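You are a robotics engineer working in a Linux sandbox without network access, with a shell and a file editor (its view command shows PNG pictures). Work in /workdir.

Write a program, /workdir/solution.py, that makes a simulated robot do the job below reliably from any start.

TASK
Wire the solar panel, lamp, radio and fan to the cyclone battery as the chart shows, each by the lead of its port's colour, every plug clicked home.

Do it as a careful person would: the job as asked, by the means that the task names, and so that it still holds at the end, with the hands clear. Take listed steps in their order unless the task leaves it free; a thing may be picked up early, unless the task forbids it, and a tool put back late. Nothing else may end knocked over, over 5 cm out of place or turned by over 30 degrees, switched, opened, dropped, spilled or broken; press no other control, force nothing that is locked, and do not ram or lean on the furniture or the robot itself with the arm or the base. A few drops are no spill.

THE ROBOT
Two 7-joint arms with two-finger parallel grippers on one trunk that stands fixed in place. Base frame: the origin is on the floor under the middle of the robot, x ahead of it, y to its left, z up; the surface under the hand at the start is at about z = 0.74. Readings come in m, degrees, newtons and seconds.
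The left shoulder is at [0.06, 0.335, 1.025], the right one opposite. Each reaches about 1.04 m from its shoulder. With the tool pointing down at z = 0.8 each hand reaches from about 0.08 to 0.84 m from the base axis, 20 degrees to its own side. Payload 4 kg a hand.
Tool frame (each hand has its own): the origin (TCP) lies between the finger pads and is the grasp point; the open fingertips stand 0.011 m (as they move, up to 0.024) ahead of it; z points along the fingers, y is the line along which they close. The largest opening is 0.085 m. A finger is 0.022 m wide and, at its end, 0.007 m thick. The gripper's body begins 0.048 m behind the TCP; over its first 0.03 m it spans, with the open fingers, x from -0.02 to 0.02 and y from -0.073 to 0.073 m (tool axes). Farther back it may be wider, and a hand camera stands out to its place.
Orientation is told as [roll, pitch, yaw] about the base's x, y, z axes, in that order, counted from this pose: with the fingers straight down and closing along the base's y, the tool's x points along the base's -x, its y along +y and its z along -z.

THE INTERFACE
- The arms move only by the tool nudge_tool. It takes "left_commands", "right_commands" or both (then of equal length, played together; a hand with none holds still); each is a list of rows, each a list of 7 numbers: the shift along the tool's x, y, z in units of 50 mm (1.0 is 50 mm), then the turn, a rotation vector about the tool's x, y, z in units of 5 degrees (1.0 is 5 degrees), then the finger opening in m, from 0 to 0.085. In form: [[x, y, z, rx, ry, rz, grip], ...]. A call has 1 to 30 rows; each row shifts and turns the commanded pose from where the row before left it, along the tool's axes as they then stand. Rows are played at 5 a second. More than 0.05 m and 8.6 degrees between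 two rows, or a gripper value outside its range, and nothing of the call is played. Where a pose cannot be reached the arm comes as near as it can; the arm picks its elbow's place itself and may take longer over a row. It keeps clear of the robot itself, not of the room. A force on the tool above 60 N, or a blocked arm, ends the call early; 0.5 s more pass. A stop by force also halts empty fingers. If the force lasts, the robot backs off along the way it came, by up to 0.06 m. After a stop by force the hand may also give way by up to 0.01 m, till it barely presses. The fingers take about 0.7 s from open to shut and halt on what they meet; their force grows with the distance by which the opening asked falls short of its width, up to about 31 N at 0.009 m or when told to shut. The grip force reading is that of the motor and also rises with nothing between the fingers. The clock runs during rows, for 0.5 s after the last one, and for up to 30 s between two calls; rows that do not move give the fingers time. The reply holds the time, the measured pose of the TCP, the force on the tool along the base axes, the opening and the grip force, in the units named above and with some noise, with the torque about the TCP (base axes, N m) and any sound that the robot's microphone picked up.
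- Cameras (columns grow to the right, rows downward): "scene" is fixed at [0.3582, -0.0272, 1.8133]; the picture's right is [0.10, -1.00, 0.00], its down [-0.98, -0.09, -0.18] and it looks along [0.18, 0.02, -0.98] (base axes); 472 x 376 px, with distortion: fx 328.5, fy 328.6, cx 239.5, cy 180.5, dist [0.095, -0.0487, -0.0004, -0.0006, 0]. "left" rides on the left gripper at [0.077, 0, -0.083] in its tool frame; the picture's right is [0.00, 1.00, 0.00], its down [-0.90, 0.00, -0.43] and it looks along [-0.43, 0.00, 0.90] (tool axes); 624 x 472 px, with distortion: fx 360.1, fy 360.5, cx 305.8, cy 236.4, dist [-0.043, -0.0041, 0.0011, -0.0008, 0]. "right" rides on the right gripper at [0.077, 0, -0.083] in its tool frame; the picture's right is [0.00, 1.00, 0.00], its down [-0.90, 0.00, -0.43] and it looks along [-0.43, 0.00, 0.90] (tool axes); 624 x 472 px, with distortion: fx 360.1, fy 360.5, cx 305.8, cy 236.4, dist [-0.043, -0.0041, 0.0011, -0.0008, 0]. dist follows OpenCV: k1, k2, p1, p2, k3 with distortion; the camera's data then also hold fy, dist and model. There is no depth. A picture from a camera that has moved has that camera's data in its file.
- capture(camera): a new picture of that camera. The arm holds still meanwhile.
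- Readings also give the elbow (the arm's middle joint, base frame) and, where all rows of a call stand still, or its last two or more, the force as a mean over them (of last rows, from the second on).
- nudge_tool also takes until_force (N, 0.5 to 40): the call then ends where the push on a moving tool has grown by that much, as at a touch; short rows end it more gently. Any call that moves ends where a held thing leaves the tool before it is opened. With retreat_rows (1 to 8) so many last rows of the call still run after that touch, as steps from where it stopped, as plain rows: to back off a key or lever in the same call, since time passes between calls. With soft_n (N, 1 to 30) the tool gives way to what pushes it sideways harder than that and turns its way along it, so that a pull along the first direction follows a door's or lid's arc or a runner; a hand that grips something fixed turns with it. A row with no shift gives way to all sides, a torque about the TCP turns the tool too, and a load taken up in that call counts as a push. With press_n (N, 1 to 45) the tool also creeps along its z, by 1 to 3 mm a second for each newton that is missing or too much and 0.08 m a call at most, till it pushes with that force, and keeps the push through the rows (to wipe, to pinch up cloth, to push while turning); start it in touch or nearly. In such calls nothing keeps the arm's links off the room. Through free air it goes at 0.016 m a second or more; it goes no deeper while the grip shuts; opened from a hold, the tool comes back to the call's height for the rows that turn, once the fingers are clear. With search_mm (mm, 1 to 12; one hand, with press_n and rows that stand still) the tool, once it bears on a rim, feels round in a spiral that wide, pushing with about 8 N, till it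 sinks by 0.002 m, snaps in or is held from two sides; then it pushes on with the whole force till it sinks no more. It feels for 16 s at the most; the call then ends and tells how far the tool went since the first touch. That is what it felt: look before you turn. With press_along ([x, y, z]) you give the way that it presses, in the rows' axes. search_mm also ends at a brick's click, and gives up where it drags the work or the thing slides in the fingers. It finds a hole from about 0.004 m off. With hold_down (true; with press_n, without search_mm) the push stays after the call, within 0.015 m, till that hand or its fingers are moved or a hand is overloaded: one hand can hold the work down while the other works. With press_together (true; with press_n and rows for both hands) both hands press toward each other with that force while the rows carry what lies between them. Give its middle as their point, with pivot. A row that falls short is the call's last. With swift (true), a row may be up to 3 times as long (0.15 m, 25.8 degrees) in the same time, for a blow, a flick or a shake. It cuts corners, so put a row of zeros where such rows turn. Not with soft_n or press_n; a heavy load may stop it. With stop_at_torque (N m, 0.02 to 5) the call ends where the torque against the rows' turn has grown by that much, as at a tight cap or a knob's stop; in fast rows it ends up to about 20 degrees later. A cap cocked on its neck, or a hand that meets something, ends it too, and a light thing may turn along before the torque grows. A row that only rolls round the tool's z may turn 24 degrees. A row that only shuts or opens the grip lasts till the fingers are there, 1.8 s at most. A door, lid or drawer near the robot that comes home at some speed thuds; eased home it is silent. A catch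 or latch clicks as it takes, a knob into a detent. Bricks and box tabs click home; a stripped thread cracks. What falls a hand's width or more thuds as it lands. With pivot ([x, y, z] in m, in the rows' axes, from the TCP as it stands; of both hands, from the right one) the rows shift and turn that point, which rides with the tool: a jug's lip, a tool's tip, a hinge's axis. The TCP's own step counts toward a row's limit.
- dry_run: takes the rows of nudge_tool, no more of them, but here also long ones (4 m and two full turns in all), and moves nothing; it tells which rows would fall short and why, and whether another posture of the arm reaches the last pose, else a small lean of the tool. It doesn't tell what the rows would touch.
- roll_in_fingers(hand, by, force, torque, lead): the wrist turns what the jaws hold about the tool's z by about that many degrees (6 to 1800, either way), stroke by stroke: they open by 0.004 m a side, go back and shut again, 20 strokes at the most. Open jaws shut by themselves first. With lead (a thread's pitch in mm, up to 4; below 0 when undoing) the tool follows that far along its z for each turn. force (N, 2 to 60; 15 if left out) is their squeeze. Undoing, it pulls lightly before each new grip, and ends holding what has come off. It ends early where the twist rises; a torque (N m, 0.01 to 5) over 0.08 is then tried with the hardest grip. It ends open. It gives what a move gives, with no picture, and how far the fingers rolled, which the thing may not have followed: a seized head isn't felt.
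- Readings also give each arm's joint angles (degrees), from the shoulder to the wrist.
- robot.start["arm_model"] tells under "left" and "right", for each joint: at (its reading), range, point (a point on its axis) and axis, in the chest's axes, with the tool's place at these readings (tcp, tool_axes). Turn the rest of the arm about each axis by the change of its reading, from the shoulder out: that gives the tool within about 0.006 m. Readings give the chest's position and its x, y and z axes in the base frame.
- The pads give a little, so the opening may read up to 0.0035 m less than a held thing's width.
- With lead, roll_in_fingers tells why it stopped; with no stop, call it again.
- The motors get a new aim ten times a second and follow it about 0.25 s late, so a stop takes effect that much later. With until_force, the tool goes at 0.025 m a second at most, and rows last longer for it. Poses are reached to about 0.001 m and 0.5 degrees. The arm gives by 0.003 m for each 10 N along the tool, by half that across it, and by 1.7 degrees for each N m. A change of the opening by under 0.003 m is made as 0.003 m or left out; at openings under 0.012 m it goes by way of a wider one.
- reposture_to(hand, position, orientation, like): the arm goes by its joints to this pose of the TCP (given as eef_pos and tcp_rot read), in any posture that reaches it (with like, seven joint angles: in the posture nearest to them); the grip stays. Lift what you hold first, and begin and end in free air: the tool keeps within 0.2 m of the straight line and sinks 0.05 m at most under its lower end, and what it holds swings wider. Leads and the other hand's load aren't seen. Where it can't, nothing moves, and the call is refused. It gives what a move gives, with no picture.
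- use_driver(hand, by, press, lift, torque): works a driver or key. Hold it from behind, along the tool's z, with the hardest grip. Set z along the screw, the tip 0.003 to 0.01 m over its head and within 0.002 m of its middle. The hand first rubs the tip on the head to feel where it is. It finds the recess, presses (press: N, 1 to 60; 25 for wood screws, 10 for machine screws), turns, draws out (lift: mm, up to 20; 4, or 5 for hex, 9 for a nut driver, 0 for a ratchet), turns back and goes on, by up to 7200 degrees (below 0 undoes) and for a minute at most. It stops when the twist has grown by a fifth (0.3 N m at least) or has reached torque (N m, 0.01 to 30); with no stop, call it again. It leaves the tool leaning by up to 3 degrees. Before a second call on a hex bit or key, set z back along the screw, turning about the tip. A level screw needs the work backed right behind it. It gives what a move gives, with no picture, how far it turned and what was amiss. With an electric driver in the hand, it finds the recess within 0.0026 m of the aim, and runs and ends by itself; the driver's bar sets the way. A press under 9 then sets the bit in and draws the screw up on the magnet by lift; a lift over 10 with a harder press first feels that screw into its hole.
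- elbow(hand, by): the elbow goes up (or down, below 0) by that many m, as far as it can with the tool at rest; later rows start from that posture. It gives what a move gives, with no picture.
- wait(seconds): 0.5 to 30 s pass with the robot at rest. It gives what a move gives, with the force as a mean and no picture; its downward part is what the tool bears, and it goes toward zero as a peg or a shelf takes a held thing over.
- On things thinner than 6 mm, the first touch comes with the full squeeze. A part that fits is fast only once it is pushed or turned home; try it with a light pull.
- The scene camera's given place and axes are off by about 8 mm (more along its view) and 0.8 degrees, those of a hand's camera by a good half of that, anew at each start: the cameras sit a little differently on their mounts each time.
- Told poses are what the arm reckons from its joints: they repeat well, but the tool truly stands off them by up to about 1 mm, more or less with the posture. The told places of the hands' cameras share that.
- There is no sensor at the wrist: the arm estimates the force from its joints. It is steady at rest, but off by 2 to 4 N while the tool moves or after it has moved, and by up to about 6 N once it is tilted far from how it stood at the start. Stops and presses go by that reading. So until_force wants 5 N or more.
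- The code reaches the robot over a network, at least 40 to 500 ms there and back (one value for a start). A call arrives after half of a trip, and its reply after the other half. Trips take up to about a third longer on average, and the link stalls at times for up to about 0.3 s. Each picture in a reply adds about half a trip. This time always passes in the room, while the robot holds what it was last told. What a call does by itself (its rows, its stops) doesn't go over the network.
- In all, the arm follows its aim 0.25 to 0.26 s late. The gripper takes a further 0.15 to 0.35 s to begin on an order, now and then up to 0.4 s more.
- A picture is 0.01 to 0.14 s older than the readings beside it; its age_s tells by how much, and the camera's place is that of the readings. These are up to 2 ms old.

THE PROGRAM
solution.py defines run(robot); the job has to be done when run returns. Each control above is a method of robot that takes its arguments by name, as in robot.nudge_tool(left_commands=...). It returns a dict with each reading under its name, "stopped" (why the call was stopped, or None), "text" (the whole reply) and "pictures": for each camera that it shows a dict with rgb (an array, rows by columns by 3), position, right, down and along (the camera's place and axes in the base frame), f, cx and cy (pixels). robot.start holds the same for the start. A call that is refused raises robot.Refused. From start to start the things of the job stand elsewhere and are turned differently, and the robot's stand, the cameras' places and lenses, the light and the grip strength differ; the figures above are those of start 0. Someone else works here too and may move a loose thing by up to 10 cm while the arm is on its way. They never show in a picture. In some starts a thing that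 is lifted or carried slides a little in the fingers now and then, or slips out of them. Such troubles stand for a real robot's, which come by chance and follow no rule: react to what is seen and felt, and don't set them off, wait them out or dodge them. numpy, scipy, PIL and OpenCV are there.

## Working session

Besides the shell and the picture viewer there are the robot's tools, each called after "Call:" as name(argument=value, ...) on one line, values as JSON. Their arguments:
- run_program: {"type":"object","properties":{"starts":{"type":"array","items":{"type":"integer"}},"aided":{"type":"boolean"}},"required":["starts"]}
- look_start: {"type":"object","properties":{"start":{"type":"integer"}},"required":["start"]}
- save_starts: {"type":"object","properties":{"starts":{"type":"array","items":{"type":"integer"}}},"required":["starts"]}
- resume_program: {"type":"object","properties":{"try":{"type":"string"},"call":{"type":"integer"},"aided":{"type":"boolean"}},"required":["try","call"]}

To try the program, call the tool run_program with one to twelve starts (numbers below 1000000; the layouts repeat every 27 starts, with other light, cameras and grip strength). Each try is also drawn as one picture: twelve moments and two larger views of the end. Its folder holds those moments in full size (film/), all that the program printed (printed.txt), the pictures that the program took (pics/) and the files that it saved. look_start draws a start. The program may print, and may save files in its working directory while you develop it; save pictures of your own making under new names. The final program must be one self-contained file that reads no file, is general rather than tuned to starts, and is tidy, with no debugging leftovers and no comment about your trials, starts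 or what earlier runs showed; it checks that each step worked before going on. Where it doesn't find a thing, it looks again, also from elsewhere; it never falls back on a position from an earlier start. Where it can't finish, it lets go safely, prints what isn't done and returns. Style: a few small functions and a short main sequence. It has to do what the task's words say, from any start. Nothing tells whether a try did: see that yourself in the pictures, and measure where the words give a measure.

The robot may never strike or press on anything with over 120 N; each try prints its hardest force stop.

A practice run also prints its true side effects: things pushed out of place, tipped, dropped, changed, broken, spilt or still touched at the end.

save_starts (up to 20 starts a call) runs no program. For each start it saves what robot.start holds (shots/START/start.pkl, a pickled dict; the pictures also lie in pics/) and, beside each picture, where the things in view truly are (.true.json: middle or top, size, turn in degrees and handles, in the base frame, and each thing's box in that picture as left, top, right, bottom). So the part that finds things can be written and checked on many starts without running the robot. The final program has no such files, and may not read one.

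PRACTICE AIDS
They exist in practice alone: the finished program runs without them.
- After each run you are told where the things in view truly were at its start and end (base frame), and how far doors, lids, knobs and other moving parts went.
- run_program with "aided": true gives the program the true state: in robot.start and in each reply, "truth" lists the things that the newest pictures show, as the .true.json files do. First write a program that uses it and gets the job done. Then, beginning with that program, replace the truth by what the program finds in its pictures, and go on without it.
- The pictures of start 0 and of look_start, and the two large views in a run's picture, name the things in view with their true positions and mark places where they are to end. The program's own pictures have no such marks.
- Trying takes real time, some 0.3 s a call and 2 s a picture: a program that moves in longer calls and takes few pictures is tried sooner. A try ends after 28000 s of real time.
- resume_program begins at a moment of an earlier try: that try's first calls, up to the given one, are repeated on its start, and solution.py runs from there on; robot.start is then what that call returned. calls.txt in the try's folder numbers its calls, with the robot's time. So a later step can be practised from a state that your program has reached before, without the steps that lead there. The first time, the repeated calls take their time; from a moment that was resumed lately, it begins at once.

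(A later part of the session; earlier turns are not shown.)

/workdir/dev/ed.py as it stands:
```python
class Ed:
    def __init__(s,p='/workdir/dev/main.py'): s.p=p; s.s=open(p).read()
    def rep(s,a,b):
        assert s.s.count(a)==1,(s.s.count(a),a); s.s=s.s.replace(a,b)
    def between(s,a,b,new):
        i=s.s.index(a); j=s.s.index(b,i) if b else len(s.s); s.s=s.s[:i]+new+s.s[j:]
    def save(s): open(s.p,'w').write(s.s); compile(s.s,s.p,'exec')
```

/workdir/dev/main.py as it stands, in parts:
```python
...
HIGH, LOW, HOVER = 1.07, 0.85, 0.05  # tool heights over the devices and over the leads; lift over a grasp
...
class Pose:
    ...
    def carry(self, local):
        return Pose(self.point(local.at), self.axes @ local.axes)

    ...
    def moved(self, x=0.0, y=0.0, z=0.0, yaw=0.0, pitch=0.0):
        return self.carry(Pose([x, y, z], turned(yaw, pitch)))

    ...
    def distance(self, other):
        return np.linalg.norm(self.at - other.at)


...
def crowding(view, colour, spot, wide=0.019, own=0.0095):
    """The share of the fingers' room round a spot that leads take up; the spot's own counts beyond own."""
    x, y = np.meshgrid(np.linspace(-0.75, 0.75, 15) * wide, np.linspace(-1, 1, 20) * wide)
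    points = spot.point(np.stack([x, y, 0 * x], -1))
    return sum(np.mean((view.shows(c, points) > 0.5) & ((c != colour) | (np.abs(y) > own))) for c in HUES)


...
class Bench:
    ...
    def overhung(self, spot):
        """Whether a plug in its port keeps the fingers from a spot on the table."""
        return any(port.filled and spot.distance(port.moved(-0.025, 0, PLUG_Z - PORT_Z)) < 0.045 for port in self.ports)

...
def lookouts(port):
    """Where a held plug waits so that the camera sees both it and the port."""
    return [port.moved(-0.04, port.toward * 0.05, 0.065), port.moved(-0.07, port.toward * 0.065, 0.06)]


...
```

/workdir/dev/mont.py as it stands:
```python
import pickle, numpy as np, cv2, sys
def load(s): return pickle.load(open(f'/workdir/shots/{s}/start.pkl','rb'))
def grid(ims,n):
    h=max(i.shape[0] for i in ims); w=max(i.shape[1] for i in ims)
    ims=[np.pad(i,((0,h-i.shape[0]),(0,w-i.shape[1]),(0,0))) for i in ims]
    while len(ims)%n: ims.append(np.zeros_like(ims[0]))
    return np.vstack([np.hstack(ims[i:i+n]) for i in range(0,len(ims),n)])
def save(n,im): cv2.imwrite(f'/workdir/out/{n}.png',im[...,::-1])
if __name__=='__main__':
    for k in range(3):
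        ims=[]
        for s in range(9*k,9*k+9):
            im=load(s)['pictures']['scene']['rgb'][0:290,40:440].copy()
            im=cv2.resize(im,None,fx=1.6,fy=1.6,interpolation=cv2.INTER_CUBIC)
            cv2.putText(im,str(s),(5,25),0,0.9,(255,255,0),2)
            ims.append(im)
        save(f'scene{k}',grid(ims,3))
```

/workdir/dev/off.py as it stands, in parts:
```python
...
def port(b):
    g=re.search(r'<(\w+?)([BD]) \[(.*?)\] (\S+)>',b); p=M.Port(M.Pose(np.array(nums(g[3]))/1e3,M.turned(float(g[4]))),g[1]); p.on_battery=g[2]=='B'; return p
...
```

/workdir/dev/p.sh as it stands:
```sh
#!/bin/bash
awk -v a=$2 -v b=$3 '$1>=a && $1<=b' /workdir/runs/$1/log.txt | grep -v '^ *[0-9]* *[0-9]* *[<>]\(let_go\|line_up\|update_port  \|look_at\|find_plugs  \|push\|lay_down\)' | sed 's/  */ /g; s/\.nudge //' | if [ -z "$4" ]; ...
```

```bash
cd /workdir/dev; ./p.sh 024_start127 62 76; echo ------; ./p.sh 024_start127 378 392; python3 -m pyflakes main.py 2>&1 | head; awk 'length>120' main.py
```

```text
 62 112 .pic 062_left
 62 112 <update_port True <redD [604.1 230.5 782. ] 0.9>
 62 112 <shove None <redD [604.1 230.5 782. ] 0.9>
 62 112 <back_up None <redD [604.1 230.5 782. ] 0.9>
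 62 112 >fetchable_plug <redD [604.1 230.5 782. ] 0.9> 0
 62 112 >find_plug <redD [604.1 230.5 782. ] 0.9>
 63 114 l [507.5 224.6 891.4] [0.0, -15.2, -0.1] F [1.3, -0.1, 0.8] w 0.0 
 64 115 l [501.3 210.1 946.2] [0.0, 0.3, 0.3] F [0.1, -0.8, 1.3] w 0.0852 
 65 115 .pic 065_left
 65 115 ~fit <[546.5 245. 746.5] -1.4> pitch -0.0 score 0.99 moved [-0.6 -0.3 -0. ] | err [-1.6 1.5 0.5] yaw 1 tilt 90
 65 115 ~fit <[548.6 -61.8 746.5] -19.0> pitch 0.1 score 0.36 moved [-5.6 1.7 -0. ] | err [-2.5 5.6 0.5] yaw -17 tilt 90
 65 115 <find_plugs (<[546.5 245. 746.5] -1.4>) <redD [604.1 230.5 782. ] 0.9>
 65 115 <find_plug (<[546.5 245. 746.5] -1.4> ) <redD [604.1 230.5 782. ] 0.9>
 65 115 <fetchable_plug <[546.5 245. 746.5] -1.4> <redD [604.1 230.5 782. ] 0.9>
 65 115 >pick left <[546.5 245. 746.5] -1.4> red 20
 66 118 l [507.4 246. 815. ] [-0.1, -20.2, -1.4] F [0.7, -0.4, 3.0] w 0.0204 
 67 118 .pic 067_left
 67 118 ~fit <[546.6 245. 746.5] -1.4> pitch -0.0 score 0.78 moved [ 0.1 0. -0. ] | err [-1.5 1.5 0.5] yaw 1 tilt 90
 67 118 >take left <[524.2 245.5 767.8] -1.4> (0.0110 0.0148)
 68 121 l [516.7 245.6 786.6] [0.2, -19.7, -1.5] F [0.3, 0.4, 1.5] w 0.0204 {'until_force': 8} 
 69 123 l [524.7 245.7 767.7] [-0.1, -20.0, -1.4] F [0.4, 0.6, 0.7] w 0.0204 {'until_force': 8} 
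 70 125 l [524.7 245.7 768. ] [-0.1, -20.0, -1.4] F [0.4, 0.4, 0.7] w 0.0127 
 70 125 <take None
 70 125 <pick <[-13.2 0. 27.7] 0.0>
 71 126 l [508.7 246. 842.4] [0.0, -20.2, -1.3] F [1.4, -0.6, 0.2] w 0.0 STOP !! stopped in row 5 (left hand): the held thing left the tool; the commanded pose is now the
 71 126 >put_back left <[524.7 245.7 768. ] -1.4>
 71 126 <put_back None
 71 126 <plug_in TROUBLE the left hand did not get there: stopped in row 5 (left hand): the held thing left the tool
 71 126 >plug_in <redD [604.1 230.5 782. ] 0.9> 1
 71 126 >examine <redD [604.1 230.5 782. ] 0.9>
 72 128 l [560.5 230.6 891. ] [0.2, -14.9, -0.3] F [0.0, 1.0, 0.8] w 0.0 
 73 128 .pic 073_left
 73 128 <update_port True <redD [604.6 230.4 782. ] 0.7>
 73 128 <examine False <redD [604.6 230.4 782. ] 0.7>
 73 128 >fetchable_plug <redD [604.6 230.4 782. ] 0.7> 1
 73 128 >find_plug <redD [604.6 230.4 782. ] 0.7>
 74 130 l [507.2 230.2 890.9] [0.2, -14.9, -0.3] F [0.6, -0.4, 1.2] w 0.0 
 75 132 l [501.8 210.5 946.7] [0.0, -0.1, 0.3] F [0.4, 0.4, 1.6] w 0.0852 
 76 132 .pic 076_left
 76 132 ~fit <[542.1 247.8 746.5] -1.1> pitch -0.0 score 0.96 moved [-0.5 -0.2 -0. ] | err [-0.9 1.2 -0.5] yaw 1 tilt 90
 76 132 ~fit <[550. -61.5 746.5] -18.4> pitch 0.1 score 0.34 moved [-4.7 1.5 -0. ] | err [-1.2 6. -0.5] yaw -16 tilt 90
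 76 132 <find_plugs (<[542.1 247.8 746.5] -1.1>) <redD [604.6 230.4 782. ] 0.7>
 76 132 <find_plug (<[542.1 247.8 746.5] -1.1> ) <redD [604.6 230.4 782. ] 0.7>
 76 132 <fetchable_plug <[542.1 247.8 746.5] -1.1> <redD [604.6 230.4 782. ] 0.7>
 76 132 >pick left <[542.1 247.8 746.5] -1.1> red 20
------
378 642 r [ 484.6 -146.1 946.3] [0.4, -0.1, 0.0] F [1.3, -0.1, 0.5] w 0.0852 
379 642 .pic 379_right
379 642 ~fit <[ 489.9 -138.4 746.5] 2.4> pitch -0.0 score 0.98 moved [0.5 1.9 0. ] | err [-0.1 0.1 -0.5] yaw 0 tilt 90
379 642 <find_plugs (<[ 489.9 -138.4 746.5] 2.4>) <greenB [ 587.5 -126.6 782. ] 4.6>
379 642 <find_plug (<[ 489.9 -138.4 746.5] 2.4> ) <greenB [ 587.5 -126.6 782. ] 4.6>
379 642 <fetchable_plug <[ 489.9 -138.4 746.5] 2.4> <greenB [ 587.5 -126.6 782. ] 4.6>
379 642 >pick right <[ 489.9 -138.4 746.5] 2.4> green 20
380 644 r [ 450.3 -141. 815.5] [-0.1, -20.0, 2.4] F [3.7, 0.4, 1.1] w 0.0196 
381 644 .pic 381_right
381 644 ~fit <[ 490.6 -138.7 746.6] 1.9> pitch 0.1 score 0.98 moved [ 0.6 -0.4 0.1] | err [ 0.6 -0.3 -0.4] yaw -0 tilt 90
381 644 >take right <[ 468.2 -139.5 767.8] 1.9> (0.0110 0.0148)
382 647 r [ 460.9 -139.4 785.6] [-0.1, -19.9, 1.9] F [0.7, 1.5, 1.1] w 0.0196 {'until_force': 8} 
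383 648 r [ 462. -140.1 786.7] [-0.1, -19.9, 1.9] F [0.5, 1.2, -0.2] w 0.0196 {'until_force': 8} 
384 650 r [ 467.7 -139.1 767.8] [-0.1, -19.9, 1.9] F [0.8, 0.2, 1.8] w 0.0196 {'until_force': 8} 
385 652 r [ 468.3 -139.6 767.8] [0.1, -20.1, 1.9] F [1.1, 0.6, 0.3] w 0.0127 
385 652 <take None
385 652 <pick <[-13.6 0. 27.5] -0.0>
386 654 r [ 467.6 -139.4 850.4] [0.1, -20.1, 1.9] F [3.1, -0.2, -1.0] w 0.0 STOP !! stopped in row 6 (right hand): the held thing left the tool; the commanded pose is now
386 654 >put_back right <[ 468.3 -139.6 767.8] 1.9>
386 654 <put_back None
386 654 <plug_in TROUBLE the right hand did not get there: stopped in row 6 (right hand): the held thing left the tool
386 654 >plug_in <greenB [ 587.5 -126.6 782. ] 4.6> 1
386 654 >examine <greenB [ 587.5 -126.6 782. ] 4.6>
387 655 r [ 507.9 -126. 891.7] [0.3, -14.9, -0.3] F [1.6, -1.2, -0.7] w 0.0 
388 657 r [ 543.3 -127.3 890.9] [-0.4, -15.0, 0.4] F [1.4, -0.8, -0.4] w 0.0 
389 657 .pic 389_right
389 657 <update_port True <greenB [ 587.6 -126.8 782. ] 4.7>
389 657 <examine False <greenB [ 587.6 -126.8 782. ] 4.7>
389 657 >fetchable_plug <greenB [ 587.6 -126.8 782. ] 4.7> 1
389 657 >find_plug <greenB [ 587.6 -126.8 782. ] 4.7>
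390 658 r [ 508. -127.2 891.4] [-0.4, -15.0, 0.4] F [3.1, -1.7, -0.3] w 0.0 
391 660 r [ 484.3 -146.7 946. ] [0.2, -0.2, -0.1] F [1.5, 0.1, 0.6] w 0.0852 
392 660 .pic 392_right
392 660 ~fit <[ 497.4 -131.3 746.5] 5.1> pitch -0.0 score 0.98 moved [-0.2 3.1 0. ] | err [-0.6 -0.6 -0.5] yaw 0 tilt 90
392 660 <find_plugs (<[ 497.4 -131.3 746.5] 5.1>) <greenB [ 587.6 -126.8 782. ] 4.7>
392 660 <find_plug (<[ 497.4 -131.3 746.5] 5.1> ) <greenB [ 587.6 -126.8 782. ] 4.7>
392 660 <fetchable_plug <[ 497.4 -131.3 746.5] 5.1> <greenB [ 587.6 -126.8 782. ] 4.7>
392 660 >pick right <[ 497.4 -131.3 746.5] 5.1> green 20
python3.13: No module named pyflakes
        return [place.carry(hand) for place in (plug, plug.moved(-0.017, 0, HOVER), lookouts(port)[0], port.moved(-0.03))]
                + 3 * max(0, spot.at[0] - port.at[0] + 0.05) + 0.1 * sum(spot.distance(old) < 0.015 for old in port.tried))
```

```bash
cd /workdir/dev; cat > e32.py <<'EOF'
from ed import Ed
e = Ed()
e.rep('''        return [place.carry(hand) for place in (plug, plug.moved(-0.017, 0, HOVER), lookouts(port)[0], port.moved(-0.03))]
''', '''        places = plug, plug.moved(-0.017, 0, HOVER), lookouts(port)[0], port.moved(-0.03)
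        return [place.carry(hand) for place in places]
''')
e.rep('''        return (crowding(view, port.colour, spot) + 0.3 * spot.distance(plug) + 0.2 * bench.overhung(spot)
                + 3 * max(0, spot.at[0] - port.at[0] + 0.05) + 0.1 * sum(spot.distance(old) < 0.015 for old in port.tried))
''', '''        tried = sum(spot.distance(old) < 0.015 for old in port.tried)
        return (crowding(view, port.colour, spot) + 0.3 * spot.distance(plug) + 0.2 * bench.overhung(spot)
                + 3 * max(0, spot.at[0] - port.at[0] + 0.05) + 0.1 * tried)
''')
e.save()
EOF
python3 e32.py; cp main.py main_v4.py
```

```text
(no output)
```

Call:
run_program(starts=[29,31,41,45,52,37,28,30], aided=true)

```text
start 29: the program ran to its end; ended at 955 s after 508 calls; force stops 0; side effects: none; picture: runs/025_start29/film.png
truly, at the start (base frame, m): red lead middle [0.245, 0.114, 0.729]; red plug middle [0.353, -0.043, 0.746], turned -94.0 degrees; red plug middle [0.355, 0.266, 0.746], turned -92.0 degrees; yellow lead middle [0.348, 0.003, 0.743]; yellow plug middle [0.442, -0.028, 0.746], turned -70.0 degrees; yellow plug middle [0.393, 0.071, 0.746], turned -70.0 degrees; blue lead middle [0.362, -0.178, 0.743]; blue plug middle [0.454, -0.143, 0.746], turned -106.0 degrees; blue plug middle [0.408, -0.259, 0.746], turned -106.0 degrees; green lead middle [0.296, -0.256, 0.743]; green plug middle [0.397, -0.088, 0.746], turned -84.0 degrees; green plug middle [0.417, -0.409, 0.746], turned -84.0 degrees; storm radio middle [0.547, -0.238, 0.808], turned -81.0 degrees; battery fan middle [0.544, -0.395, 0.838], turned -89.0 degrees; storm lamp middle [0.539, 0.113, 0.827], turned -85.0 degrees; cyclone battery middle [0.555, -0.05, 0.835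], turned -90.0 degrees
truly, at the end (base frame, m): red lead middle [0.379, 0.122, 0.756]; red plug middle [0.49, -0.026, 0.782], turned -90.0 degrees; red plug middle [0.49, 0.277, 0.782], turned -90.0 degrees; yellow lead middle [0.417, 0.078, 0.777]; yellow plug middle [0.49, 0.021, 0.782], turned -90.0 degrees; yellow plug middle [0.491, 0.116, 0.782], turned -90.0 degrees; blue lead middle [0.416, -0.176, 0.776]; blue plug middle [0.49, -0.12, 0.782], turned -90.0 degrees; blue plug middle [0.491, -0.232, 0.782], turned -89.0 degrees; green lead middle [0.379, -0.232, 0.756]; green plug middle [0.49, -0.073, 0.782], turned -90.0 degrees; green plug middle [0.49, -0.394, 0.782], turned -91.0 degrees; battery fan middle [0.556, -0.394, 0.838], turned -90.0 degrees; solar panel middle [0.556, 0.277, 0.862], turned -90.0 degrees
the plug did not click into the red port of the battery
the plug did not click into the red port of the battery
the red plug is no longer where it was seen
All eight plugs are home.

start 31: the program ran to its end; ended at 719 s after 439 calls; force stops 0; side effects: none; picture: runs/025_start31/film.png
truly, at the start (base frame, m): red lead middle [0.253, 0.108, 0.743]; red plug middle [0.374, -0.042, 0.746], turned -89.0 degrees; red plug middle [0.355, 0.27, 0.746], turned -89.0 degrees; yellow lead middle [0.283, 0.09, 0.743]; yellow plug middle [0.369, 0.052, 0.746], turned -80.0 degrees; yellow plug middle [0.338, 0.158, 0.746], turned -80.0 degrees; blue lead middle [0.277, -0.194, 0.743]; blue plug middle [0.353, -0.13, 0.746], turned -87.0 degrees; blue plug middle [0.348, -0.255, 0.746], turned -87.0 degrees; green lead middle [0.267, -0.274, 0.743]; green plug middle [0.345, -0.093, 0.746], turned -76.0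 degrees; green plug middle [0.409, -0.408, 0.746], turned -76.0 degrees; storm lamp middle [0.505, 0.13, 0.827], turned -90.0 degrees; cyclone battery middle [0.48, -0.042, 0.835], turned -89.0 degrees; solar panel middle [0.475, 0.277, 0.862], turned -81.0 degrees; storm radio middle [0.488, -0.236, 0.808], turned -89.0 degrees
truly, at the end (base frame, m): red lead middle [0.316, 0.131, 0.756]; red plug middle [0.414, -0.019, 0.782], turned -89.0 degrees; red plug middle [0.44, 0.281, 0.782], turned -90.0 degrees; yellow lead middle [0.355, 0.083, 0.777]; yellow plug middle [0.413, 0.027, 0.782], turned -88.0 degrees; yellow plug middle [0.44, 0.131, 0.782], turned -90.0 degrees; blue lead middle [0.355, -0.178, 0.777]; blue plug middle [0.416, -0.113, 0.782], turned -89.0 degrees; blue plug middle [0.44, -0.235, 0.783], turned -89.0 degrees; green lead middle [0.314, -0.224, 0.756]; green plug middle [0.415, -0.066, 0.782], turned -90.0 degrees; green plug middle [0.44, -0.375, 0.782], turned -89.0 degrees; battery fan middle [0.506, -0.375, 0.838], turned -90.0 degrees; solar panel middle [0.506, 0.281, 0.862], turned -90.0 degrees; storm radio middle [0.506, -0.235, 0.808], turned -90.0 degrees
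the right hand did not get there: stopped in row 6 (right hand): the held thing left the tool
All eight plugs are home.

start 41: the program ran to its end; ended at 778 s after 484 calls; force stops 0; side effects: none; picture: runs/025_start41/film.png
truly, at the start (base frame, m): red lead middle [0.23, 0.239, 0.743]; red plug middle [0.333, 0.077, 0.747], turned -95.0 degrees; red plug middle [0.349, 0.388, 0.746], turned -95.0 degrees; yellow lead middle [0.323, 0.112, 0.743]; yellow plug middle [0.404, 0.066, 0.746], turned -86.0 degrees; yellow plug middle [0.384, 0.174, 0.746], turned -86.0 degrees; blue lead middle [0.276, -0.05, 0.743]; blue plug middle [0.373, -0.031, 0.746], turned -116.0 degrees; blue plug middle [0.309, -0.138, 0.746], turned -115.0 degrees; green lead middle [0.261, -0.137, 0.743]; green plug middle [0.391, 0.01, 0.746], turned -95.0 degrees; green plug middle [0.354, -0.309, 0.746], turned -95.0 degrees; storm radio middle [0.477, -0.137, 0.808], turned -82.0 degrees; battery fan middle [0.478, -0.287, 0.838], turned -101.0 degrees; cyclone battery middle [0.496, 0.057, 0.835], turned -90.0 degrees; storm lamp middle [0.481, 0.229, 0.827], turned -95.0 degrees
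truly, at the end (base frame, m): red lead middle [0.324, 0.217, 0.756]; red plug middle [0.431, 0.08, 0.782], turned -90.0 degrees; red plug middle [0.441, 0.367, 0.782], turned -90.0 degrees; yellow lead middle [0.363, 0.179, 0.777]; yellow plug middle [0.431, 0.127, 0.782], turned -89.0 degrees; yellow plug middle [0.44, 0.225, 0.782], turned -91.0 degrees; blue lead middle [0.362, -0.073, 0.775]; blue plug middle [0.431, -0.013, 0.782], turned -90.0 degrees; blue plug middle [0.441, -0.131, 0.782], turned -90.0 degrees; green lead middle [0.327, -0.131, 0.755]; green plug middle [0.431, 0.034, 0.782], turned -90.0 degrees; green plug middle [0.44, -0.295, 0.782], turned -90.0 degrees; solar panel middle [0.506, 0.367, 0.862], turned -90.0 degrees; battery fan middle [0.506, -0.295, 0.838], turned -90.0 degrees; storm lamp middle [0.506, 0.225, 0.827], turned -90.0 degrees
All eight plugs are home.

start 45: the program ran to its end; ended at 753 s after 456 calls; force stops 0; side effects: none; picture: runs/025_start45/film.png
truly, at the start (base frame, m): red lead middle [0.213, 0.018, 0.74]; red plug middle [0.317, -0.144, 0.747], turned -92.0 degrees; red plug middle [0.33, 0.171, 0.746], turned -94.0 degrees; yellow lead middle [0.317, -0.025, 0.743]; yellow plug middle [0.395, -0.077, 0.746], turned -90.0 degrees; yellow plug middle [0.383, 0.032, 0.746], turned -90.0 degrees; blue lead middle [0.272, -0.262, 0.745]; blue plug middle [0.337, -0.192, 0.746], turned -81.0 degrees; blue plug middle [0.351, -0.305, 0.746], turned -74.0 degrees; green lead middle [0.278, -0.268, 0.743]; green plug middle [0.402, -0.116, 0.746], turned -90.0 degrees; green plug middle [0.385, -0.436, 0.746], turned -99.0 degrees; cyclone battery middle [0.505, -0.1, 0.835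], turned -90.0 degrees; storm lamp middle [0.484, 0.081, 0.827], turned -97.0 degrees; wiring chart middle [0.794, -0.1, 1.005], turned -90.0 degrees; solar panel middle [0.488, 0.232, 0.862], turned -82.0 degrees
truly, at the end (base frame, m): red lead middle [0.331, 0.077, 0.756]; red plug middle [0.439, -0.076, 0.781], turned -90.0 degrees; red plug middle [0.44, 0.234, 0.782], turned -90.0 degrees; yellow lead middle [0.367, 0.025, 0.775]; yellow plug middle [0.439, -0.03, 0.782], turned -89.0 degrees; yellow plug middle [0.44, 0.077, 0.782], turned -91.0 degrees; blue lead middle [0.366, -0.227, 0.77]; blue plug middle [0.439, -0.17, 0.782], turned -90.0 degrees; blue plug middle [0.441, -0.283, 0.782], turned -90.0 degrees; green lead middle [0.345, -0.275, 0.762]; green plug middle [0.439, -0.123, 0.782], turned -90.0 degrees; green plug middle [0.439, -0.428, 0.782], turned -90.0 degrees; battery fan middle [0.506, -0.428, 0.838], turned -90.0 degrees; storm radio middle [0.506, -0.283, 0.808], turned -90.0 degrees; solar panel middle [0.506, 0.234, 0.862], turned -90.0 degrees
not all eight ports were found
All eight plugs are home.

start 52: the program ran to its end; ended at 761 s after 395 calls; force stops 0; side effects: none; picture: runs/025_start52/film.png
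truly, at the start (base frame, m): red lead middle [0.293, 0.21, 0.743]; red plug middle [0.423, 0.069, 0.746], turned -85.0 degrees; red plug middle [0.384, 0.378, 0.746], turned -85.0 degrees; yellow lead middle [0.326, 0.148, 0.743]; yellow plug middle [0.418, 0.13, 0.746], turned -67.0 degrees; yellow plug middle [0.365, 0.226, 0.746], turned -67.0 degrees; blue lead middle [0.337, -0.038, 0.745]; blue plug middle [0.441, -0.044, 0.746], turned -126.0 degrees; blue plug middle [0.347, -0.121, 0.747], turned -120.0 degrees; green lead middle [0.328, -0.13, 0.743]; green plug middle [0.415, 0.049, 0.746], turned -82.0 degrees; green plug middle [0.453, -0.288, 0.746], turned -85.0 degrees; storm radio middle [0.53, -0.149, 0.808], turned -96.0 degrees; cyclone battery middle [0.555, 0.05, 0.835], turned -90.0 degrees; battery fan middle [0.551, -0.306, 0.838], turned -93.0 degrees; storm lamp middle [0.549, 0.234, 0.827], turned -91.0 degrees
truly, at the end (base frame, m): red lead middle [0.381, 0.227, 0.756]; red plug middle [0.49, 0.074, 0.782], turned -90.0 degrees; red plug middle [0.489, 0.388, 0.782], turned -90.0 degrees; yellow lead middle [0.418, 0.178, 0.776]; yellow plug middle [0.488, 0.121, 0.782], turned -91.0 degrees; yellow plug middle [0.491, 0.234, 0.782], turned -91.0 degrees; blue lead middle [0.417, -0.086, 0.776]; blue plug middle [0.488, -0.021, 0.782], turned -90.0 degrees; blue plug middle [0.49, -0.152, 0.783], turned -91.0 degrees; green lead middle [0.384, -0.139, 0.755]; green plug middle [0.49, 0.027, 0.782], turned -92.0 degrees; green plug middle [0.491, -0.308, 0.782], turned -90.0 degrees; solar panel middle [0.556, 0.388, 0.862], turned -90.0 degrees; battery fan middle [0.556, -0.308, 0.838], turned -90.0 degrees; storm lamp middle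 [0.556, 0.234, 0.827], turned -90.0 degrees
the right hand did not get there: stopped in row 4 (right hand): the held thing left the tool
All eight plugs are home.

start 37: the program ran to its end; ended at 610 s after 396 calls; force stops 0; side effects: none; picture: runs/025_start37/film.png
truly, at the start (base frame, m): red lead middle [0.279, 0.279, 0.742]; red plug middle [0.355, 0.103, 0.746], turned -104.0 degrees; red plug middle [0.42, 0.408, 0.746], turned -104.0 degrees; yellow lead middle [0.352, 0.169, 0.743]; yellow plug middle [0.437, 0.129, 0.746], turned -81.0 degrees; yellow plug middle [0.409, 0.236, 0.746], turned -81.0 degrees; blue lead middle [0.318, -0.024, 0.743]; blue plug middle [0.416, -0.017, 0.746], turned -123.0 degrees; blue plug middle [0.338, -0.115, 0.746], turned -123.0 degrees; green lead middle [0.252, -0.151, 0.738]; green plug middle [0.325, 0.03, 0.746], turned -76.0 degrees; green plug middle [0.396, -0.283, 0.746], turned -75.0 degrees; storm lamp middle [0.533, 0.226, 0.827], turned -82.0 degrees; solar panel middle [0.534, 0.384, 0.862], turned -91.0 degrees; storm radio middle [0.531, -0.153, 0.808], turned -96.0 degrees; cyclone battery middle [0.539, 0.059, 0.835], turned -87.0 degrees
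truly, at the end (base frame, m): red lead middle [0.371, 0.229, 0.756]; red plug middle [0.473, 0.079, 0.782], turned -87.0 degrees; red plug middle [0.49, 0.385, 0.782], turned -90.0 degrees; yellow lead middle [0.409, 0.182, 0.777]; yellow plug middle [0.47, 0.126, 0.782], turned -88.0 degrees; yellow plug middle [0.49, 0.233, 0.782], turned -90.0 degrees; blue lead middle [0.413, -0.089, 0.776]; blue plug middle [0.478, -0.015, 0.782], turned -87.0 degrees; blue plug middle [0.491, -0.158, 0.782], turned -91.0 degrees; green lead middle [0.374, -0.133, 0.756]; green plug middle [0.475, 0.032, 0.782], turned -88.0 degrees; green plug middle [0.491, -0.295, 0.782], turned -90.0 degrees; solar panel middle [0.556, 0.385, 0.862], turned -90.0 degrees; battery fan middle [0.556, -0.295, 0.838], turned -90.0 degrees; storm lamp middle [0.556, 0.233, 0.827], turned -90.0 degrees
All eight plugs are home.

start 28: the program ran to its end; ended at 635 s after 408 calls; force stops 0; side effects: none; picture: runs/025_start28/film.png
truly, at the start (base frame, m): red lead middle [0.367, 0.18, 0.743]; red plug middle [0.494, 0.036, 0.746], turned -87.0 degrees; red plug middle [0.464, 0.346, 0.746], turned -87.0 degrees; yellow lead middle [0.374, 0.166, 0.743]; yellow plug middle [0.424, 0.086, 0.746], turned -113.0 degrees; yellow plug middle [0.457, 0.192, 0.746], turned -115.0 degrees; blue lead middle [0.376, -0.126, 0.743]; blue plug middle [0.464, -0.081, 0.746], turned -100.0 degrees; blue plug middle [0.431, -0.202, 0.746], turned -100.0 degrees; green lead middle [0.329, -0.222, 0.742]; green plug middle [0.393, -0.036, 0.746], turned -72.0 degrees; green plug middle [0.479, -0.346, 0.746], turned -72.0 degrees; storm radio middle [0.574, -0.195, 0.808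], turned -84.0 degrees; cyclone battery middle [0.605, 0.0, 0.835], turned -90.0 degrees; storm lamp middle [0.572, 0.174, 0.827], turned -81.0 degrees
truly, at the end (base frame, m): red lead middle [0.431, 0.178, 0.756]; red plug middle [0.54, 0.024, 0.782], turned -90.0 degrees; red plug middle [0.54, 0.336, 0.782], turned -90.0 degrees; yellow lead middle [0.468, 0.127, 0.774]; yellow plug middle [0.539, 0.071, 0.782], turned -90.0 degrees; yellow plug middle [0.54, 0.182, 0.782], turned -90.0 degrees; blue lead middle [0.466, -0.129, 0.776]; blue plug middle [0.539, -0.07, 0.782], turned -90.0 degrees; blue plug middle [0.541, -0.19, 0.782], turned -90.0 degrees; green lead middle [0.431, -0.186, 0.756]; green plug middle [0.54, -0.024, 0.782], turned -90.0 degrees; green plug middle [0.541, -0.351, 0.782], turned -90.0 degrees; battery fan middle [0.606, -0.351, 0.838], turned -90.0 degrees; solar panel middle [0.606, 0.336, 0.862], turned -90.0 degrees
All eight plugs are home.

start 30: the program ran to its end; ended at 793 s after 438 calls; force stops 0; side effects: none; picture: runs/025_start30/film.png
truly, at the start (base frame, m): red lead middle [0.302, 0.122, 0.734]; red plug middle [0.406, -0.038, 0.746], turned -95.0 degrees; red plug middle [0.419, 0.27, 0.746], turned -95.0 degrees; yellow lead middle [0.338, 0.063, 0.743]; yellow plug middle [0.414, 0.009, 0.746], turned -91.0 degrees; yellow plug middle [0.405, 0.119, 0.746], turned -91.0 degrees; blue lead middle [0.362, -0.182, 0.743]; blue plug middle [0.445, -0.129, 0.746], turned -94.0 degrees; blue plug middle [0.424, -0.253, 0.746], turned -94.0 degrees; green lead middle [0.331, -0.265, 0.742]; green plug middle [0.407, -0.084, 0.746], turned -76.0 degrees; green plug middle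 [0.474, -0.399, 0.746], turned -76.0 degrees; storm radio middle [0.59, -0.248, 0.808], turned -88.0 degrees; cyclone battery middle [0.599, -0.045, 0.835], turned -86.0 degrees; battery fan middle [0.577, -0.39, 0.838], turned -85.0 degrees
truly, at the end (base frame, m): red lead middle [0.428, 0.122, 0.756]; red plug middle [0.532, -0.026, 0.782], turned -86.0 degrees; red plug middle [0.541, 0.28, 0.782], turned -90.0 degrees; yellow lead middle [0.465, 0.083, 0.774]; yellow plug middle [0.528, 0.02, 0.782], turned -86.0 degrees; yellow plug middle [0.541, 0.14, 0.782], turned -90.0 degrees; blue lead middle [0.466, -0.185, 0.777]; blue plug middle [0.539, -0.12, 0.783], turned -86.0 degrees; blue plug middle [0.541, -0.248, 0.782], turned -90.0 degrees; green lead middle [0.424, -0.233, 0.756]; green plug middle [0.535, -0.073, 0.781], turned -86.0 degrees; green plug middle [0.541, -0.387, 0.782], turned -89.0 degrees; battery fan middle [0.606, -0.386, 0.838], turned -90.0 degrees; solar panel middle [0.606, 0.28, 0.862], turned -90.0 degrees
the fingers did not get a clean hold of the lead
All eight plugs are home.
```

```bash
cd /workdir/dev; python3 summ.py 025 | cut -c1-250 | head -80
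```

```text
== 025_start28 snaps 25 10 17 11 23 17 20 20 | gaps 0.7/.95 0.7/.95 1.2/.97 0.7/1.00 1.5/.97 0.7/.97 1.3/.97 0.7/.97
== 025_start29 snaps 22 14 14 14 23 12 14 9 | gaps 0.8/.92 1.3/1.00 0.9/1.00 0.6/1.00 0.8/1.00 0.6/.95 1.0/.97 1.2/.97
   98 redB ROOM@105 R20 held[ 0.2 -1.2 0.3]-0.5 s0.72 err[ 6.8 -1.7 -4.6] y0 t90 i5:16 @138 the plug did not click into the red port of the battery
   138 redB ROOM@143 R20 held[-0.2 -1.1 0.1]0.4 s0.69 err[ 6.4 -1. -3.7] y-0 t91 i4:14 @173 the plug did not click into the red port of the battery
   173 redB ROOM@178 R20 @198 the red plug is no longer where it was seen
   198 redB ROOM@205 R20 held[ 0.2 -1.3 0.2]-0.9 s0.82 err[ 2.5 -2. -0.3] y-1 t89 i6:14* 
   290 yellowB ROOM@297 R20 held[-0.1 -0.9 0.2]0.6 s1.00 err[ 1.8 -1.3 0. ] y-0 t90 i6:14* 
== 025_start30 snaps 23 14 16 10 19 20 18 9 | gaps 1.1/1.00 -0.2/1.00 -0.3/.95 -0.1/1.00 0.8/1.00 -0.0/1.00 0.5/.97 0.8/1.00
   191 yellowB ROOM@198 @203 the fingers did not get a clean hold of the lead
   203 yellowB ROOM@210 L20 held[0.2 0.5 0.1]0.4 s0.96 err[0.3 0.8 0.1] y0 t90 i5:10* 
== 025_start31 snaps 14 22 14 16 16 14 10 17 | gaps 1.2/1.00 1.4/1.00 0.7/.97 0.4/.97 1.3/.95 0.8/1.00 1.0/1.00 0.2/1.00
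   110 redB R20 @124 the held thing left the tool
   201 yellowB ROOM@208 R20 held[ 0.3 -0.2 0.3]0.0 s0.98 err[ 0.5 -0.5 0.3] y-1 t90 i5:15 i4:16* 
== 025_start37 snaps 12 17 10 13 12 13 12 14 | gaps 1.0/1.00 1.0/.97 0.6/1.00 0.6/.95 1.3/.95 0.5/.97 1.2/.89 1.8/.97
   83 redB ROOM@90 L20 held[ 0.5 -0.6 0.3]-1.0 s0.86 err[ 0.1 -0.8 -0.4] y1 t90 i5:14 i4:17* 
== 025_start41 snaps 11 10 22 15 11 22 12 15 | gaps 1.0/.89 1.4/.97 0.9/.97 0.9/.97 1.0/.95 0.8/.95 1.1/1.00 0.5/.97
   44 redD s8:26 y-0.1 ROOM@64 L10 held[0.1 0.4 0.2]0.0 s1.00 err[-0.6 0.5 -0.4] y0 t90 i6:11* 
   95 redB ROOM@102 L20 held[0.4 0.2 0.3]-1.4 s0.96 err[-0.2 0.7 -0.2] y-0 t89 i6:10* 
   192 yellowB ROOM@199 R20 held[-0.1 -0.3 0.1]0.3 s0.98 err[-1.2 0.6 -0.5] y1 t90 i6:16 i4:15* 
   404 greenB ROOM@411 L20 held[0.6 0.2 0.3]-1.2 s0.92 err[-1.3 0.3 -0.1] y-0 t90 i6:16 i4:15* 
== 025_start45 snaps 21 11 16 19 23 13 14 11 | gaps 1.7/.93 2.0/.95 1.5/1.00 0.6/1.00 0.8/.97 0.9/.97 1.5/.98 0.4/.97
   21 <find_ports TROUBLE not all eight ports were found
   203 yellowB ROOM@210 R20 held[0.3 0.2 0.2]-0.4 s1.00 err[0.1 0.8 0.4] y-0 t90 i5:17 i4:19* 
   245 blueD s12:26 y-0.1 ROOM@278 L20 held[-0.1 0.1 0. ]0.8 s0.92 err[-1. -0.2 -0. ] y-0 t90 i6:18 i6:23* 
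   381 greenB ROOM@388 L20 held[0.7 0.2 0.2]-1.3 s0.80 err[-0.2 0.1 1. ] y0 t90 i5:11* 
== 025_start52 snaps 12 21 14 17 23 15 12 16 | gaps 0.7/.95 0.8/1.00 1.7/.95 0.2/.97 1.5/.95 0.5/.95 0.4/.97 1.8/.95
   82 redB ROOM@89 L20 held[0.5 0.9 0.2]-1.8 s0.92 err[ 1.7 1.4 -0.2] y-0 t90 i6:16 i5:21* 
   204 blueD s11:27 y-1.1 R20 @234 the held thing left the tool
```

```bash
cd /workdir/dev; ./p.sh 025_start29 98 140; echo; ./p.sh 025_start45 0 30
```

```text
 98 190 r [441.7 276.6 840.6] [0.3, -20.2, 0.3] F [2.1, -1.6, 0.3] w 0.02 
 98 190 <plug_in None <redD [508.2 276.5 782. ] 0.3>
 98 190 >plug_in <redB [506.5 -26.3 782. ] 0.1> 0
 98 190 >examine <redB [506.5 -26.3 782. ] 0.1>
 99 191 r [424. 276.7 849.8] [0.3, -20.2, 0.2] F [-0.6, 0.5, -0.9] w 0.02 
100 194 r [424. -27.1 891. ] [0.3, -14.8, -0.2] F [-0.4, 0.3, -1.9] w 0.02 
101 196 r [462.9 -26.4 891.5] [-0.2, -15.0, 0.4] F [0.5, -0.7, -1.2] w 0.0 
102 196 .pic 102_right
102 196 <update_port True <redB [506.5 -28. 782. ] -0.1>
102 196 <examine False <redB [506.5 -28. 782. ] -0.1>
102 196 >fetchable_plug <redB [506.5 -28. 782. ] -0.1> 0
102 196 >find_plug <redB [506.5 -28. 782. ] -0.1>
103 198 r [423.6 -26.4 891.9] [-0.2, -15.1, 0.5] F [-0.1, 0.3, -1.1] w 0.0 
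104 199 r [403.3 -7.1 946. ] [0.1, -0.2, 0.0] F [0.0, -2.6, 0.8] w 0.0851 
105 199 .pic 105_right
105 199 ~fit <[368.5 -50.1 746.5] -16.2> pitch -0.0 score 0.97 moved [-0.3 -1.5 0. ] | err [ 1.3 -0.3 -0.5] yaw 1 tilt 90
105 199 <find_plugs (<[368.5 -50.1 746.5] -16.2>) <redB [506.5 -28. 782. ] -0.1>
105 199 <find_plug (<[368.5 -50.1 746.5] -16.2> ) <redB [506.5 -28. 782. ] -0.1>
105 199 >make_room <[368.5 -50.1 746.5] -16.2> <redB [506.5 -28. 782. ] -0.1> 0
106 202 r [285.9 -24.5 850.3] [-0.2, -7.8, -20.4] F [-0.6, 0.0, -1.1] w 0.0851 
107 204 r [285.9 -23.2 815.5] [-0.2, -8.0, -20.0] F [-2.7, -1.1, -0.8] w 0.02 
107 204 >take right <[292.8 -26.1 765.8] -20.2> (0.0010 0.0160)
108 207 r [290.2 -25.2 785.3] [0.4, -7.9, -20.2] F [-1.4, 1.1, 1.0] w 0.02 {'until_force': 8} 
109 209 r [293.1 -25.7 766.3] [0.1, -8.2, -20.2] F [1.4, 0.6, 2.3] w 0.02 {'until_force': 8} 
110 211 r [293.3 -25.6 766.4] [-0.3, -7.9, -20.1] F [1.7, 0.7, 2.5] w 0.0033 
110 211 <take None
111 213 r [293.5 -25.7 778.1] [-0.3, -7.9, -20.1] F [0.7, 1.2, -2.5] w 0.0033 
112 216 r [334. -3.3 785.9] [0.0, -8.3, -4.2] F [-0.1, -1.1, 0.5] w 0.0033 {'until_force': 7} 
113 218 r [333.9 -3.6 767. ] [0.4, -8.0, -4.3] F [0.7, 0.0, 2.8] w 0.0033 {'until_force': 6} 
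114 220 r [334. -3.6 767.1] [0.4, -8.0, -3.8] F [1.3, -0.1, 1.8] w 0.04 
115 222 r [326.7 -2.6 816.8] [0.4, -8.0, -3.8] F [-1.0, 1.0, 0.5] w 0.04 
115 222 <make_room None <redB [506.5 -28. 782. ] -0.1>
115 222 >find_plug <redB [506.5 -28. 782. ] -0.1>
116 223 r [327.1 -2.9 850.2] [0.4, -8.0, -3.8] F [-0.1, 0.9, -1.5] w 0.04 
117 225 r [403.5 -8.5 944.9] [-0.1, 0.2, -0.1] F [0.5, -0.6, -0.6] w 0.0851 
118 225 .pic 118_right
118 225 ~fit <[407.3 -47.2 746.5] -22.0> pitch -0.0 score 0.93 moved [-0.4 0.9 0. ] | err [ 2.9 -0.6 -5.2] yaw -0 tilt 91
118 225 <find_plugs (<[407.3 -47.2 746.5] -22.0>) <redB [506.5 -28. 782. ] -0.1>
118 225 <find_plug (<[407.3 -47.2 746.5] -22.0> ) <redB [506.5 -28. 782. ] -0.1>
118 225 <fetchable_plug <[407.3 -47.2 746.5] -22.0> <redB [506.5 -28. 782. ] -0.1>
118 225 >pick right <[407.3 -47.2 746.5] -22.0> red 20
119 228 r [370.2 -31.7 816.3] [-0.1, -20.2, -22.1] F [1.8, 0.8, -0.2] w 0.0196 
120 228 .pic 120_right
120 228 ~fit <[410.3 -48.9 746.5] -23.4> pitch -0.0 score 0.61 moved [ 3.5 -0.5 0. ] | err [ 6.4 -1. -5.1] yaw -1 tilt 91
120 228 >take right <[389.8 -40. 767.8] -23.4> (0.0110 0.0148)
121 231 r [383.8 -37.7 785.5] [-0.1, -20.1, -23.1] F [-1.5, -0.3, 1.0] w 0.0196 {'until_force': 8} 
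122 233 r [383.5 -36.9 786.8] [0.2, -19.7, -23.7] F [-1.0, -0.6, 0.2] w 0.0196 {'until_force': 8} 
123 235 r [390. -40.3 767.8] [-0.2, -20.1, -23.6] F [0.0, 1.7, 2.4] w 0.0196 {'until_force': 8} 
124 237 r [389.9 -40.3 767.7] [-0.2, -20.1, -23.6] F [0.0, 1.7, 2.5] w 0.0128 
124 237 <take None
124 237 <pick <[-13.6 0. 27.5] 0.1>
125 239 r [389.7 -40.5 850.5] [-0.1, -20.1, -23.6] F [0.8, 0.5, -0.7] w 0.0128 
126 242 r [444.3 22.5 868.2] [-0.1, -20.3, 0.1] F [-0.6, -1.5, -2.6] w 0.0128 
127 242 .pic 127_right
127 242 ~fit <[466.8 21.3 847.4] 0.2> pitch -0.5 score 0.72 moved [ 0.2 -1.2 0.3] | err [ 6.8 -1.7 -4.6] yaw 0 tilt 90
127 242 <update_port True <redB [507.4 -28.3 782. ] -0.9>
128 244 r [455. -26.3 832.6] [-0.5, -20.6, -0.7] F [0.3, 1.1, -0.5] w 0.0128 
129 246 r [468.4 -26. 802.8] [0.2, -20.7, -1.4] F [-0.1, -0.7, 0.1] w 0.0128 
129 246 >insert right <redB [507.4 -28.3 782. ] -0.9> 20
130 249 r [479.7 -26.5 802.7] [0.2, -20.6, -1.4] F [-1.6, 1.8, 0.1] w 0.0128 
131 250 r [479.7 -25.7 803.3] [0.1, -20.5, -1.4] F [-5.7, 1.3, 1.5] w 0.0128 
132 252 r [479.7 -25.6 803.2] [-0.3, -20.6, -1.1] F [-11.2, 0.3, 1.3] w 0.0128 
133 254 r [479.7 -25.8 803.2] [0.5, -20.4, -1.2] F [-15.5, 0.7, 2.5] w 0.0128 
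134 255 r [479.7 -25.8 803.5] [0.5, -20.4, -1.3] F [-2.3, 2.2, -0.5] w 0.0128 
135 257 r [479.7 -25.8 803.4] [0.5, -20.4, -1.3] F [-1.5, 2.2, -0.6] w 0.0205 
136 260 r [453.2 -25.6 792.4] [-0.2, -20.3, -0.9] F [0.1, -1.4, -1.7] w 0.0205 
137 261 r [451.7 -25.3 791.1] [0.0, -19.6, -0.5] F [0.2, -1.2, -0.4] w 0.0205 
138 263 r [451.7 -25.3 791.2] [0.0, -19.6, -0.5] F [0.2, -1.1, -0.4] w 0.0 
138 263 <insert TROUBLE the plug did not click into the red port of the battery
138 263 >put_back right <[389.9 -40.3 767.7] -23.7>
138 263 <put_back None
138 263 <plug_in TROUBLE the plug did not click into the red port of the battery
138 263 >plug_in <redB [507.4 -28.3 782. ] -0.9> 1
138 263 >examine <redB [507.4 -28.3 782. ] -0.9>
139 265 r [463.2 -28.2 891.9] [0.0, -15.1, -0.4] F [-0.7, -1.2, -0.7] w 0.0 
140 265 .pic 140_right
140 265 <update_port True <redB [506.9 -27.6 782. ] -0.1>
140 265 <examine False <redB [506.9 -27.6 782. ] -0.1>
140 265 >fetchable_plug <redB [506.9 -27.6 782. ] -0.1> 1
140 265 >find_plug <redB [506.9 -27.6 782. ] -0.1>

 0 0 >stand_clear 
 1 5 .repos l [ 379.5 549.6 1069.6] [0.0, 0.1, 49.9] F [-0.9, -1.4, 0.8] w 0.0851 
 2 14 .repos r [ 380. -550.2 1069.9] [-0.2, -0.2, -49.7] F [0.4, 3.4, -0.9] w 0.0851 
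 2 14 <stand_clear None
 2 14 >prepare 
 2 14 >find_ports 
 3 18 .repos l [ 349.6 200.1 1070. ] [0.1, -11.8, 0.1] F [-0.8, -1.2, 0.1] w 0.0851 
 4 19 l [ 350. 200. 1070.3] [-0.4, -15.1, -0.2] F [-0.6, -1.3, 1.0] w 0.0851 
 5 19 .pic 005_left
 6 24 .repos l [ 379.6 550.3 1070.1] [-0.2, -0.2, 49.9] F [-0.5, -1.1, 1.6] w 0.0851 
 7 29 .repos r [ 349.5 -200. 1069.9] [-0.1, -12.1, -0.2] F [-0.6, 1.9, 2.1] w 0.0851 
 8 30 r [ 350.5 -199.1 1070.1] [0.1, -15.0, 0.2] F [0.6, 1.0, 2.0] w 0.0851 
 9 30 .pic 009_right
 10 32 r [ 380.1 -360.7 1070.3] [-0.1, -12.1, 0.0] F [-0.2, 1.3, 0.7] w 0.0851 
 11 32 .pic 011_right
 12 38 .repos r [ 379.6 -549.7 1069.5] [-0.3, -0.1, -49.8] F [0.4, 1.9, 1.0] w 0.0851 
 13 42 .repos l [ 380.3 359.9 1070.4] [0.0, -11.6, 0.1] F [0.6, -1.0, 1.3] w 0.0851 
 14 44 l [ 379.8 360. 1069.6] [0.0, -12.3, 0.1] F [0.2, -0.5, 1.9] w 0.0851 
 15 44 .pic 015_left
 16 46 l [ 448.7 99.9 1070.2] [0.0, -19.9, -0.1] F [-1.6, -0.6, 3.0] w 0.0851 
 17 46 .pic 017_left
 18 50 .repos l [ 379.7 550.9 1070.6] [0.0, 0.0, 50.2] F [0.9, -2.6, 2.9] w 0.0851 
 19 52 .repos r [ 449.6 -99.6 1069.6] [0.0, -12.1, -0.2] F [0.6, -0.2, 0.4] w 0.0851 
 20 54 r [ 450.5 -100.2 1071. ] [-0.1, -20.0, 0.2] F [-1.3, -0.5, -0.4] w 0.0851 
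 21 54 .pic 021_right
 21 54 <find_ports TROUBLE not all eight ports were found
 21 54 <prepare TROUBLE not all eight ports were found
 21 54 >prepare 
 21 54 >find_ports 
 22 57 .repos r [ 379.7 -549.8 1070. ] [0.1, 0.0, -50.0] F [-0.6, 3.9, 0.4] w 0.0851 
 23 62 .repos l [ 350.2 199.7 1070.4] [0.2, -12.1, 0.0] F [-0.7, -0.5, 3.1] w 0.0851 
 24 63 l [ 349.6 200.7 1069.9] [-0.2, -14.8, 0.2] F [-1.2, 0.6, 3.1] w 0.0851 
 25 63 .pic 025_left
 26 67 .repos l [ 380.1 550.1 1070.4] [0.1, -0.1, 50.0] F [-0.1, -1.7, 2.3] w 0.0851 
 27 72 .repos r [ 349.6 -199.8 1069.5] [0.0, -11.9, 0.0] F [0.6, -0.2, 1.1] w 0.0851 
 28 73 r [ 350.3 -200.1 1071.2] [0.0, -15.1, 0.0] F [0.7, -0.2, 0.0] w 0.0851 
 29 73 .pic 029_right
 29 73 <find_ports (<redD [439.8 220.4 782. ] 5.6> <redB [444.8 -79.3 782. ] -0.2> <yellowD [435.1 82.1 782. ] -6.6> <yellowB [444.4 -32.4 782. ] 0.4> <blueD [ 429.8 -280
 29 73 >calibrate right
 30 75 r [ 359.5 -102.6 937.1] [0.0, -15.1, 0.0] F [0.3, 0.1, 2.2] w 0.0851 
```

```bash
cd /workdir/dev; cat off.py; cat show.py; python3 show.py 025_start29 105 118 120 143 
```

```text
"""Offline helpers: views of a run with its calibrated mounts."""
import re,sys,pickle,numpy as np,cv2
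sys.path.insert(0,'/workdir/dev')
import main as M, show
np.set_printoptions(suppress=True,linewidth=200,precision=1)
def nums(s): return [float(x) for x in re.findall(r'-?\d+\.?\d*(?:e-?\d+)?',s)]
def lines(run): return [(int(l.split()[0]),l[9:].strip()) for l in open(show.folder(run)+'/log.txt')]
def mounts(run):
    m={}; side=None
    for n,b in lines(run):
        if b.startswith('>calibrate'): side=b.split()[1]
        if b.startswith('<calibrate mount'): v=nums(b)[:6]; m[side]=np.r_[np.array(v[:3])/1e3,np.radians(v[3:])]
    return m
def view(run,n,m=None):
    m=m or mounts(run); p=show.path(run,n); side='left' if 'left' in p else 'right'
    return M.View(show.picture(run,n),m[side])
def port(b):
    g=re.search(r'<(\w+?)([BD]) \[(.*?)\] (\S+)>',b); p=M.Port(M.Pose(np.array(nums(g[3]))/1e3,M.turned(float(g[4]))),g[1]); p.on_battery=g[2]=='B'; return p
def events(run): return pickle.load(open(show.folder(run)+'/events.pkl','rb'))
"""show.py RUN n1 n2 [RUN2 n..]: montage of runs' pictures (upright), by call number (the first capture at or after it)."""
import sys,glob,cv2,json,numpy as np
sys.path.insert(0,'/workdir/dev')
from mont import grid
def folder(run): return sorted(glob.glob(f'/workdir/runs/{run}')+glob.glob(f'/workdir/runs/{run}*'),key=len)[0]
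def index(run):
    d=folder(run); calls=[int(l.split()[0]) for l in open(d+'/calls.txt') if 'capture' in l]
    pics=sorted((p for p in glob.glob(d+'/pics/*.png') if not p.split('/')[-1].startswith('000')),key=lambda p:int(p.split('/')[-1].split('_')[0]))
    return dict(zip(calls[-len(pics):],pics))
def nearest(run,n): return min(k for k in index(run) if k>=int(n))
def path(run,n): return index(run)[nearest(run,n)]
def picture(run,n):
    p=path(run,n); j=json.load(open(p[:-4]+'.json')); j['rgb']=cv2.imread(p)[...,::-1].copy(); return j
if __name__=='__main__':
    ims=[]
    for n in sys.argv[1:]:
        if '_' in n: run=n; continue
        im=cv2.imread(path(run,n))[::-1,::-1].copy(); cv2.putText(im,f'{run} {nearest(run,n)}',(5,22),0,0.7,(0,255,255),2); ims.append(im)
    cv2.imwrite('/workdir/out/show.png',grid(ims,min(len(ims),3 if len(ims)>4 else 2)))
```

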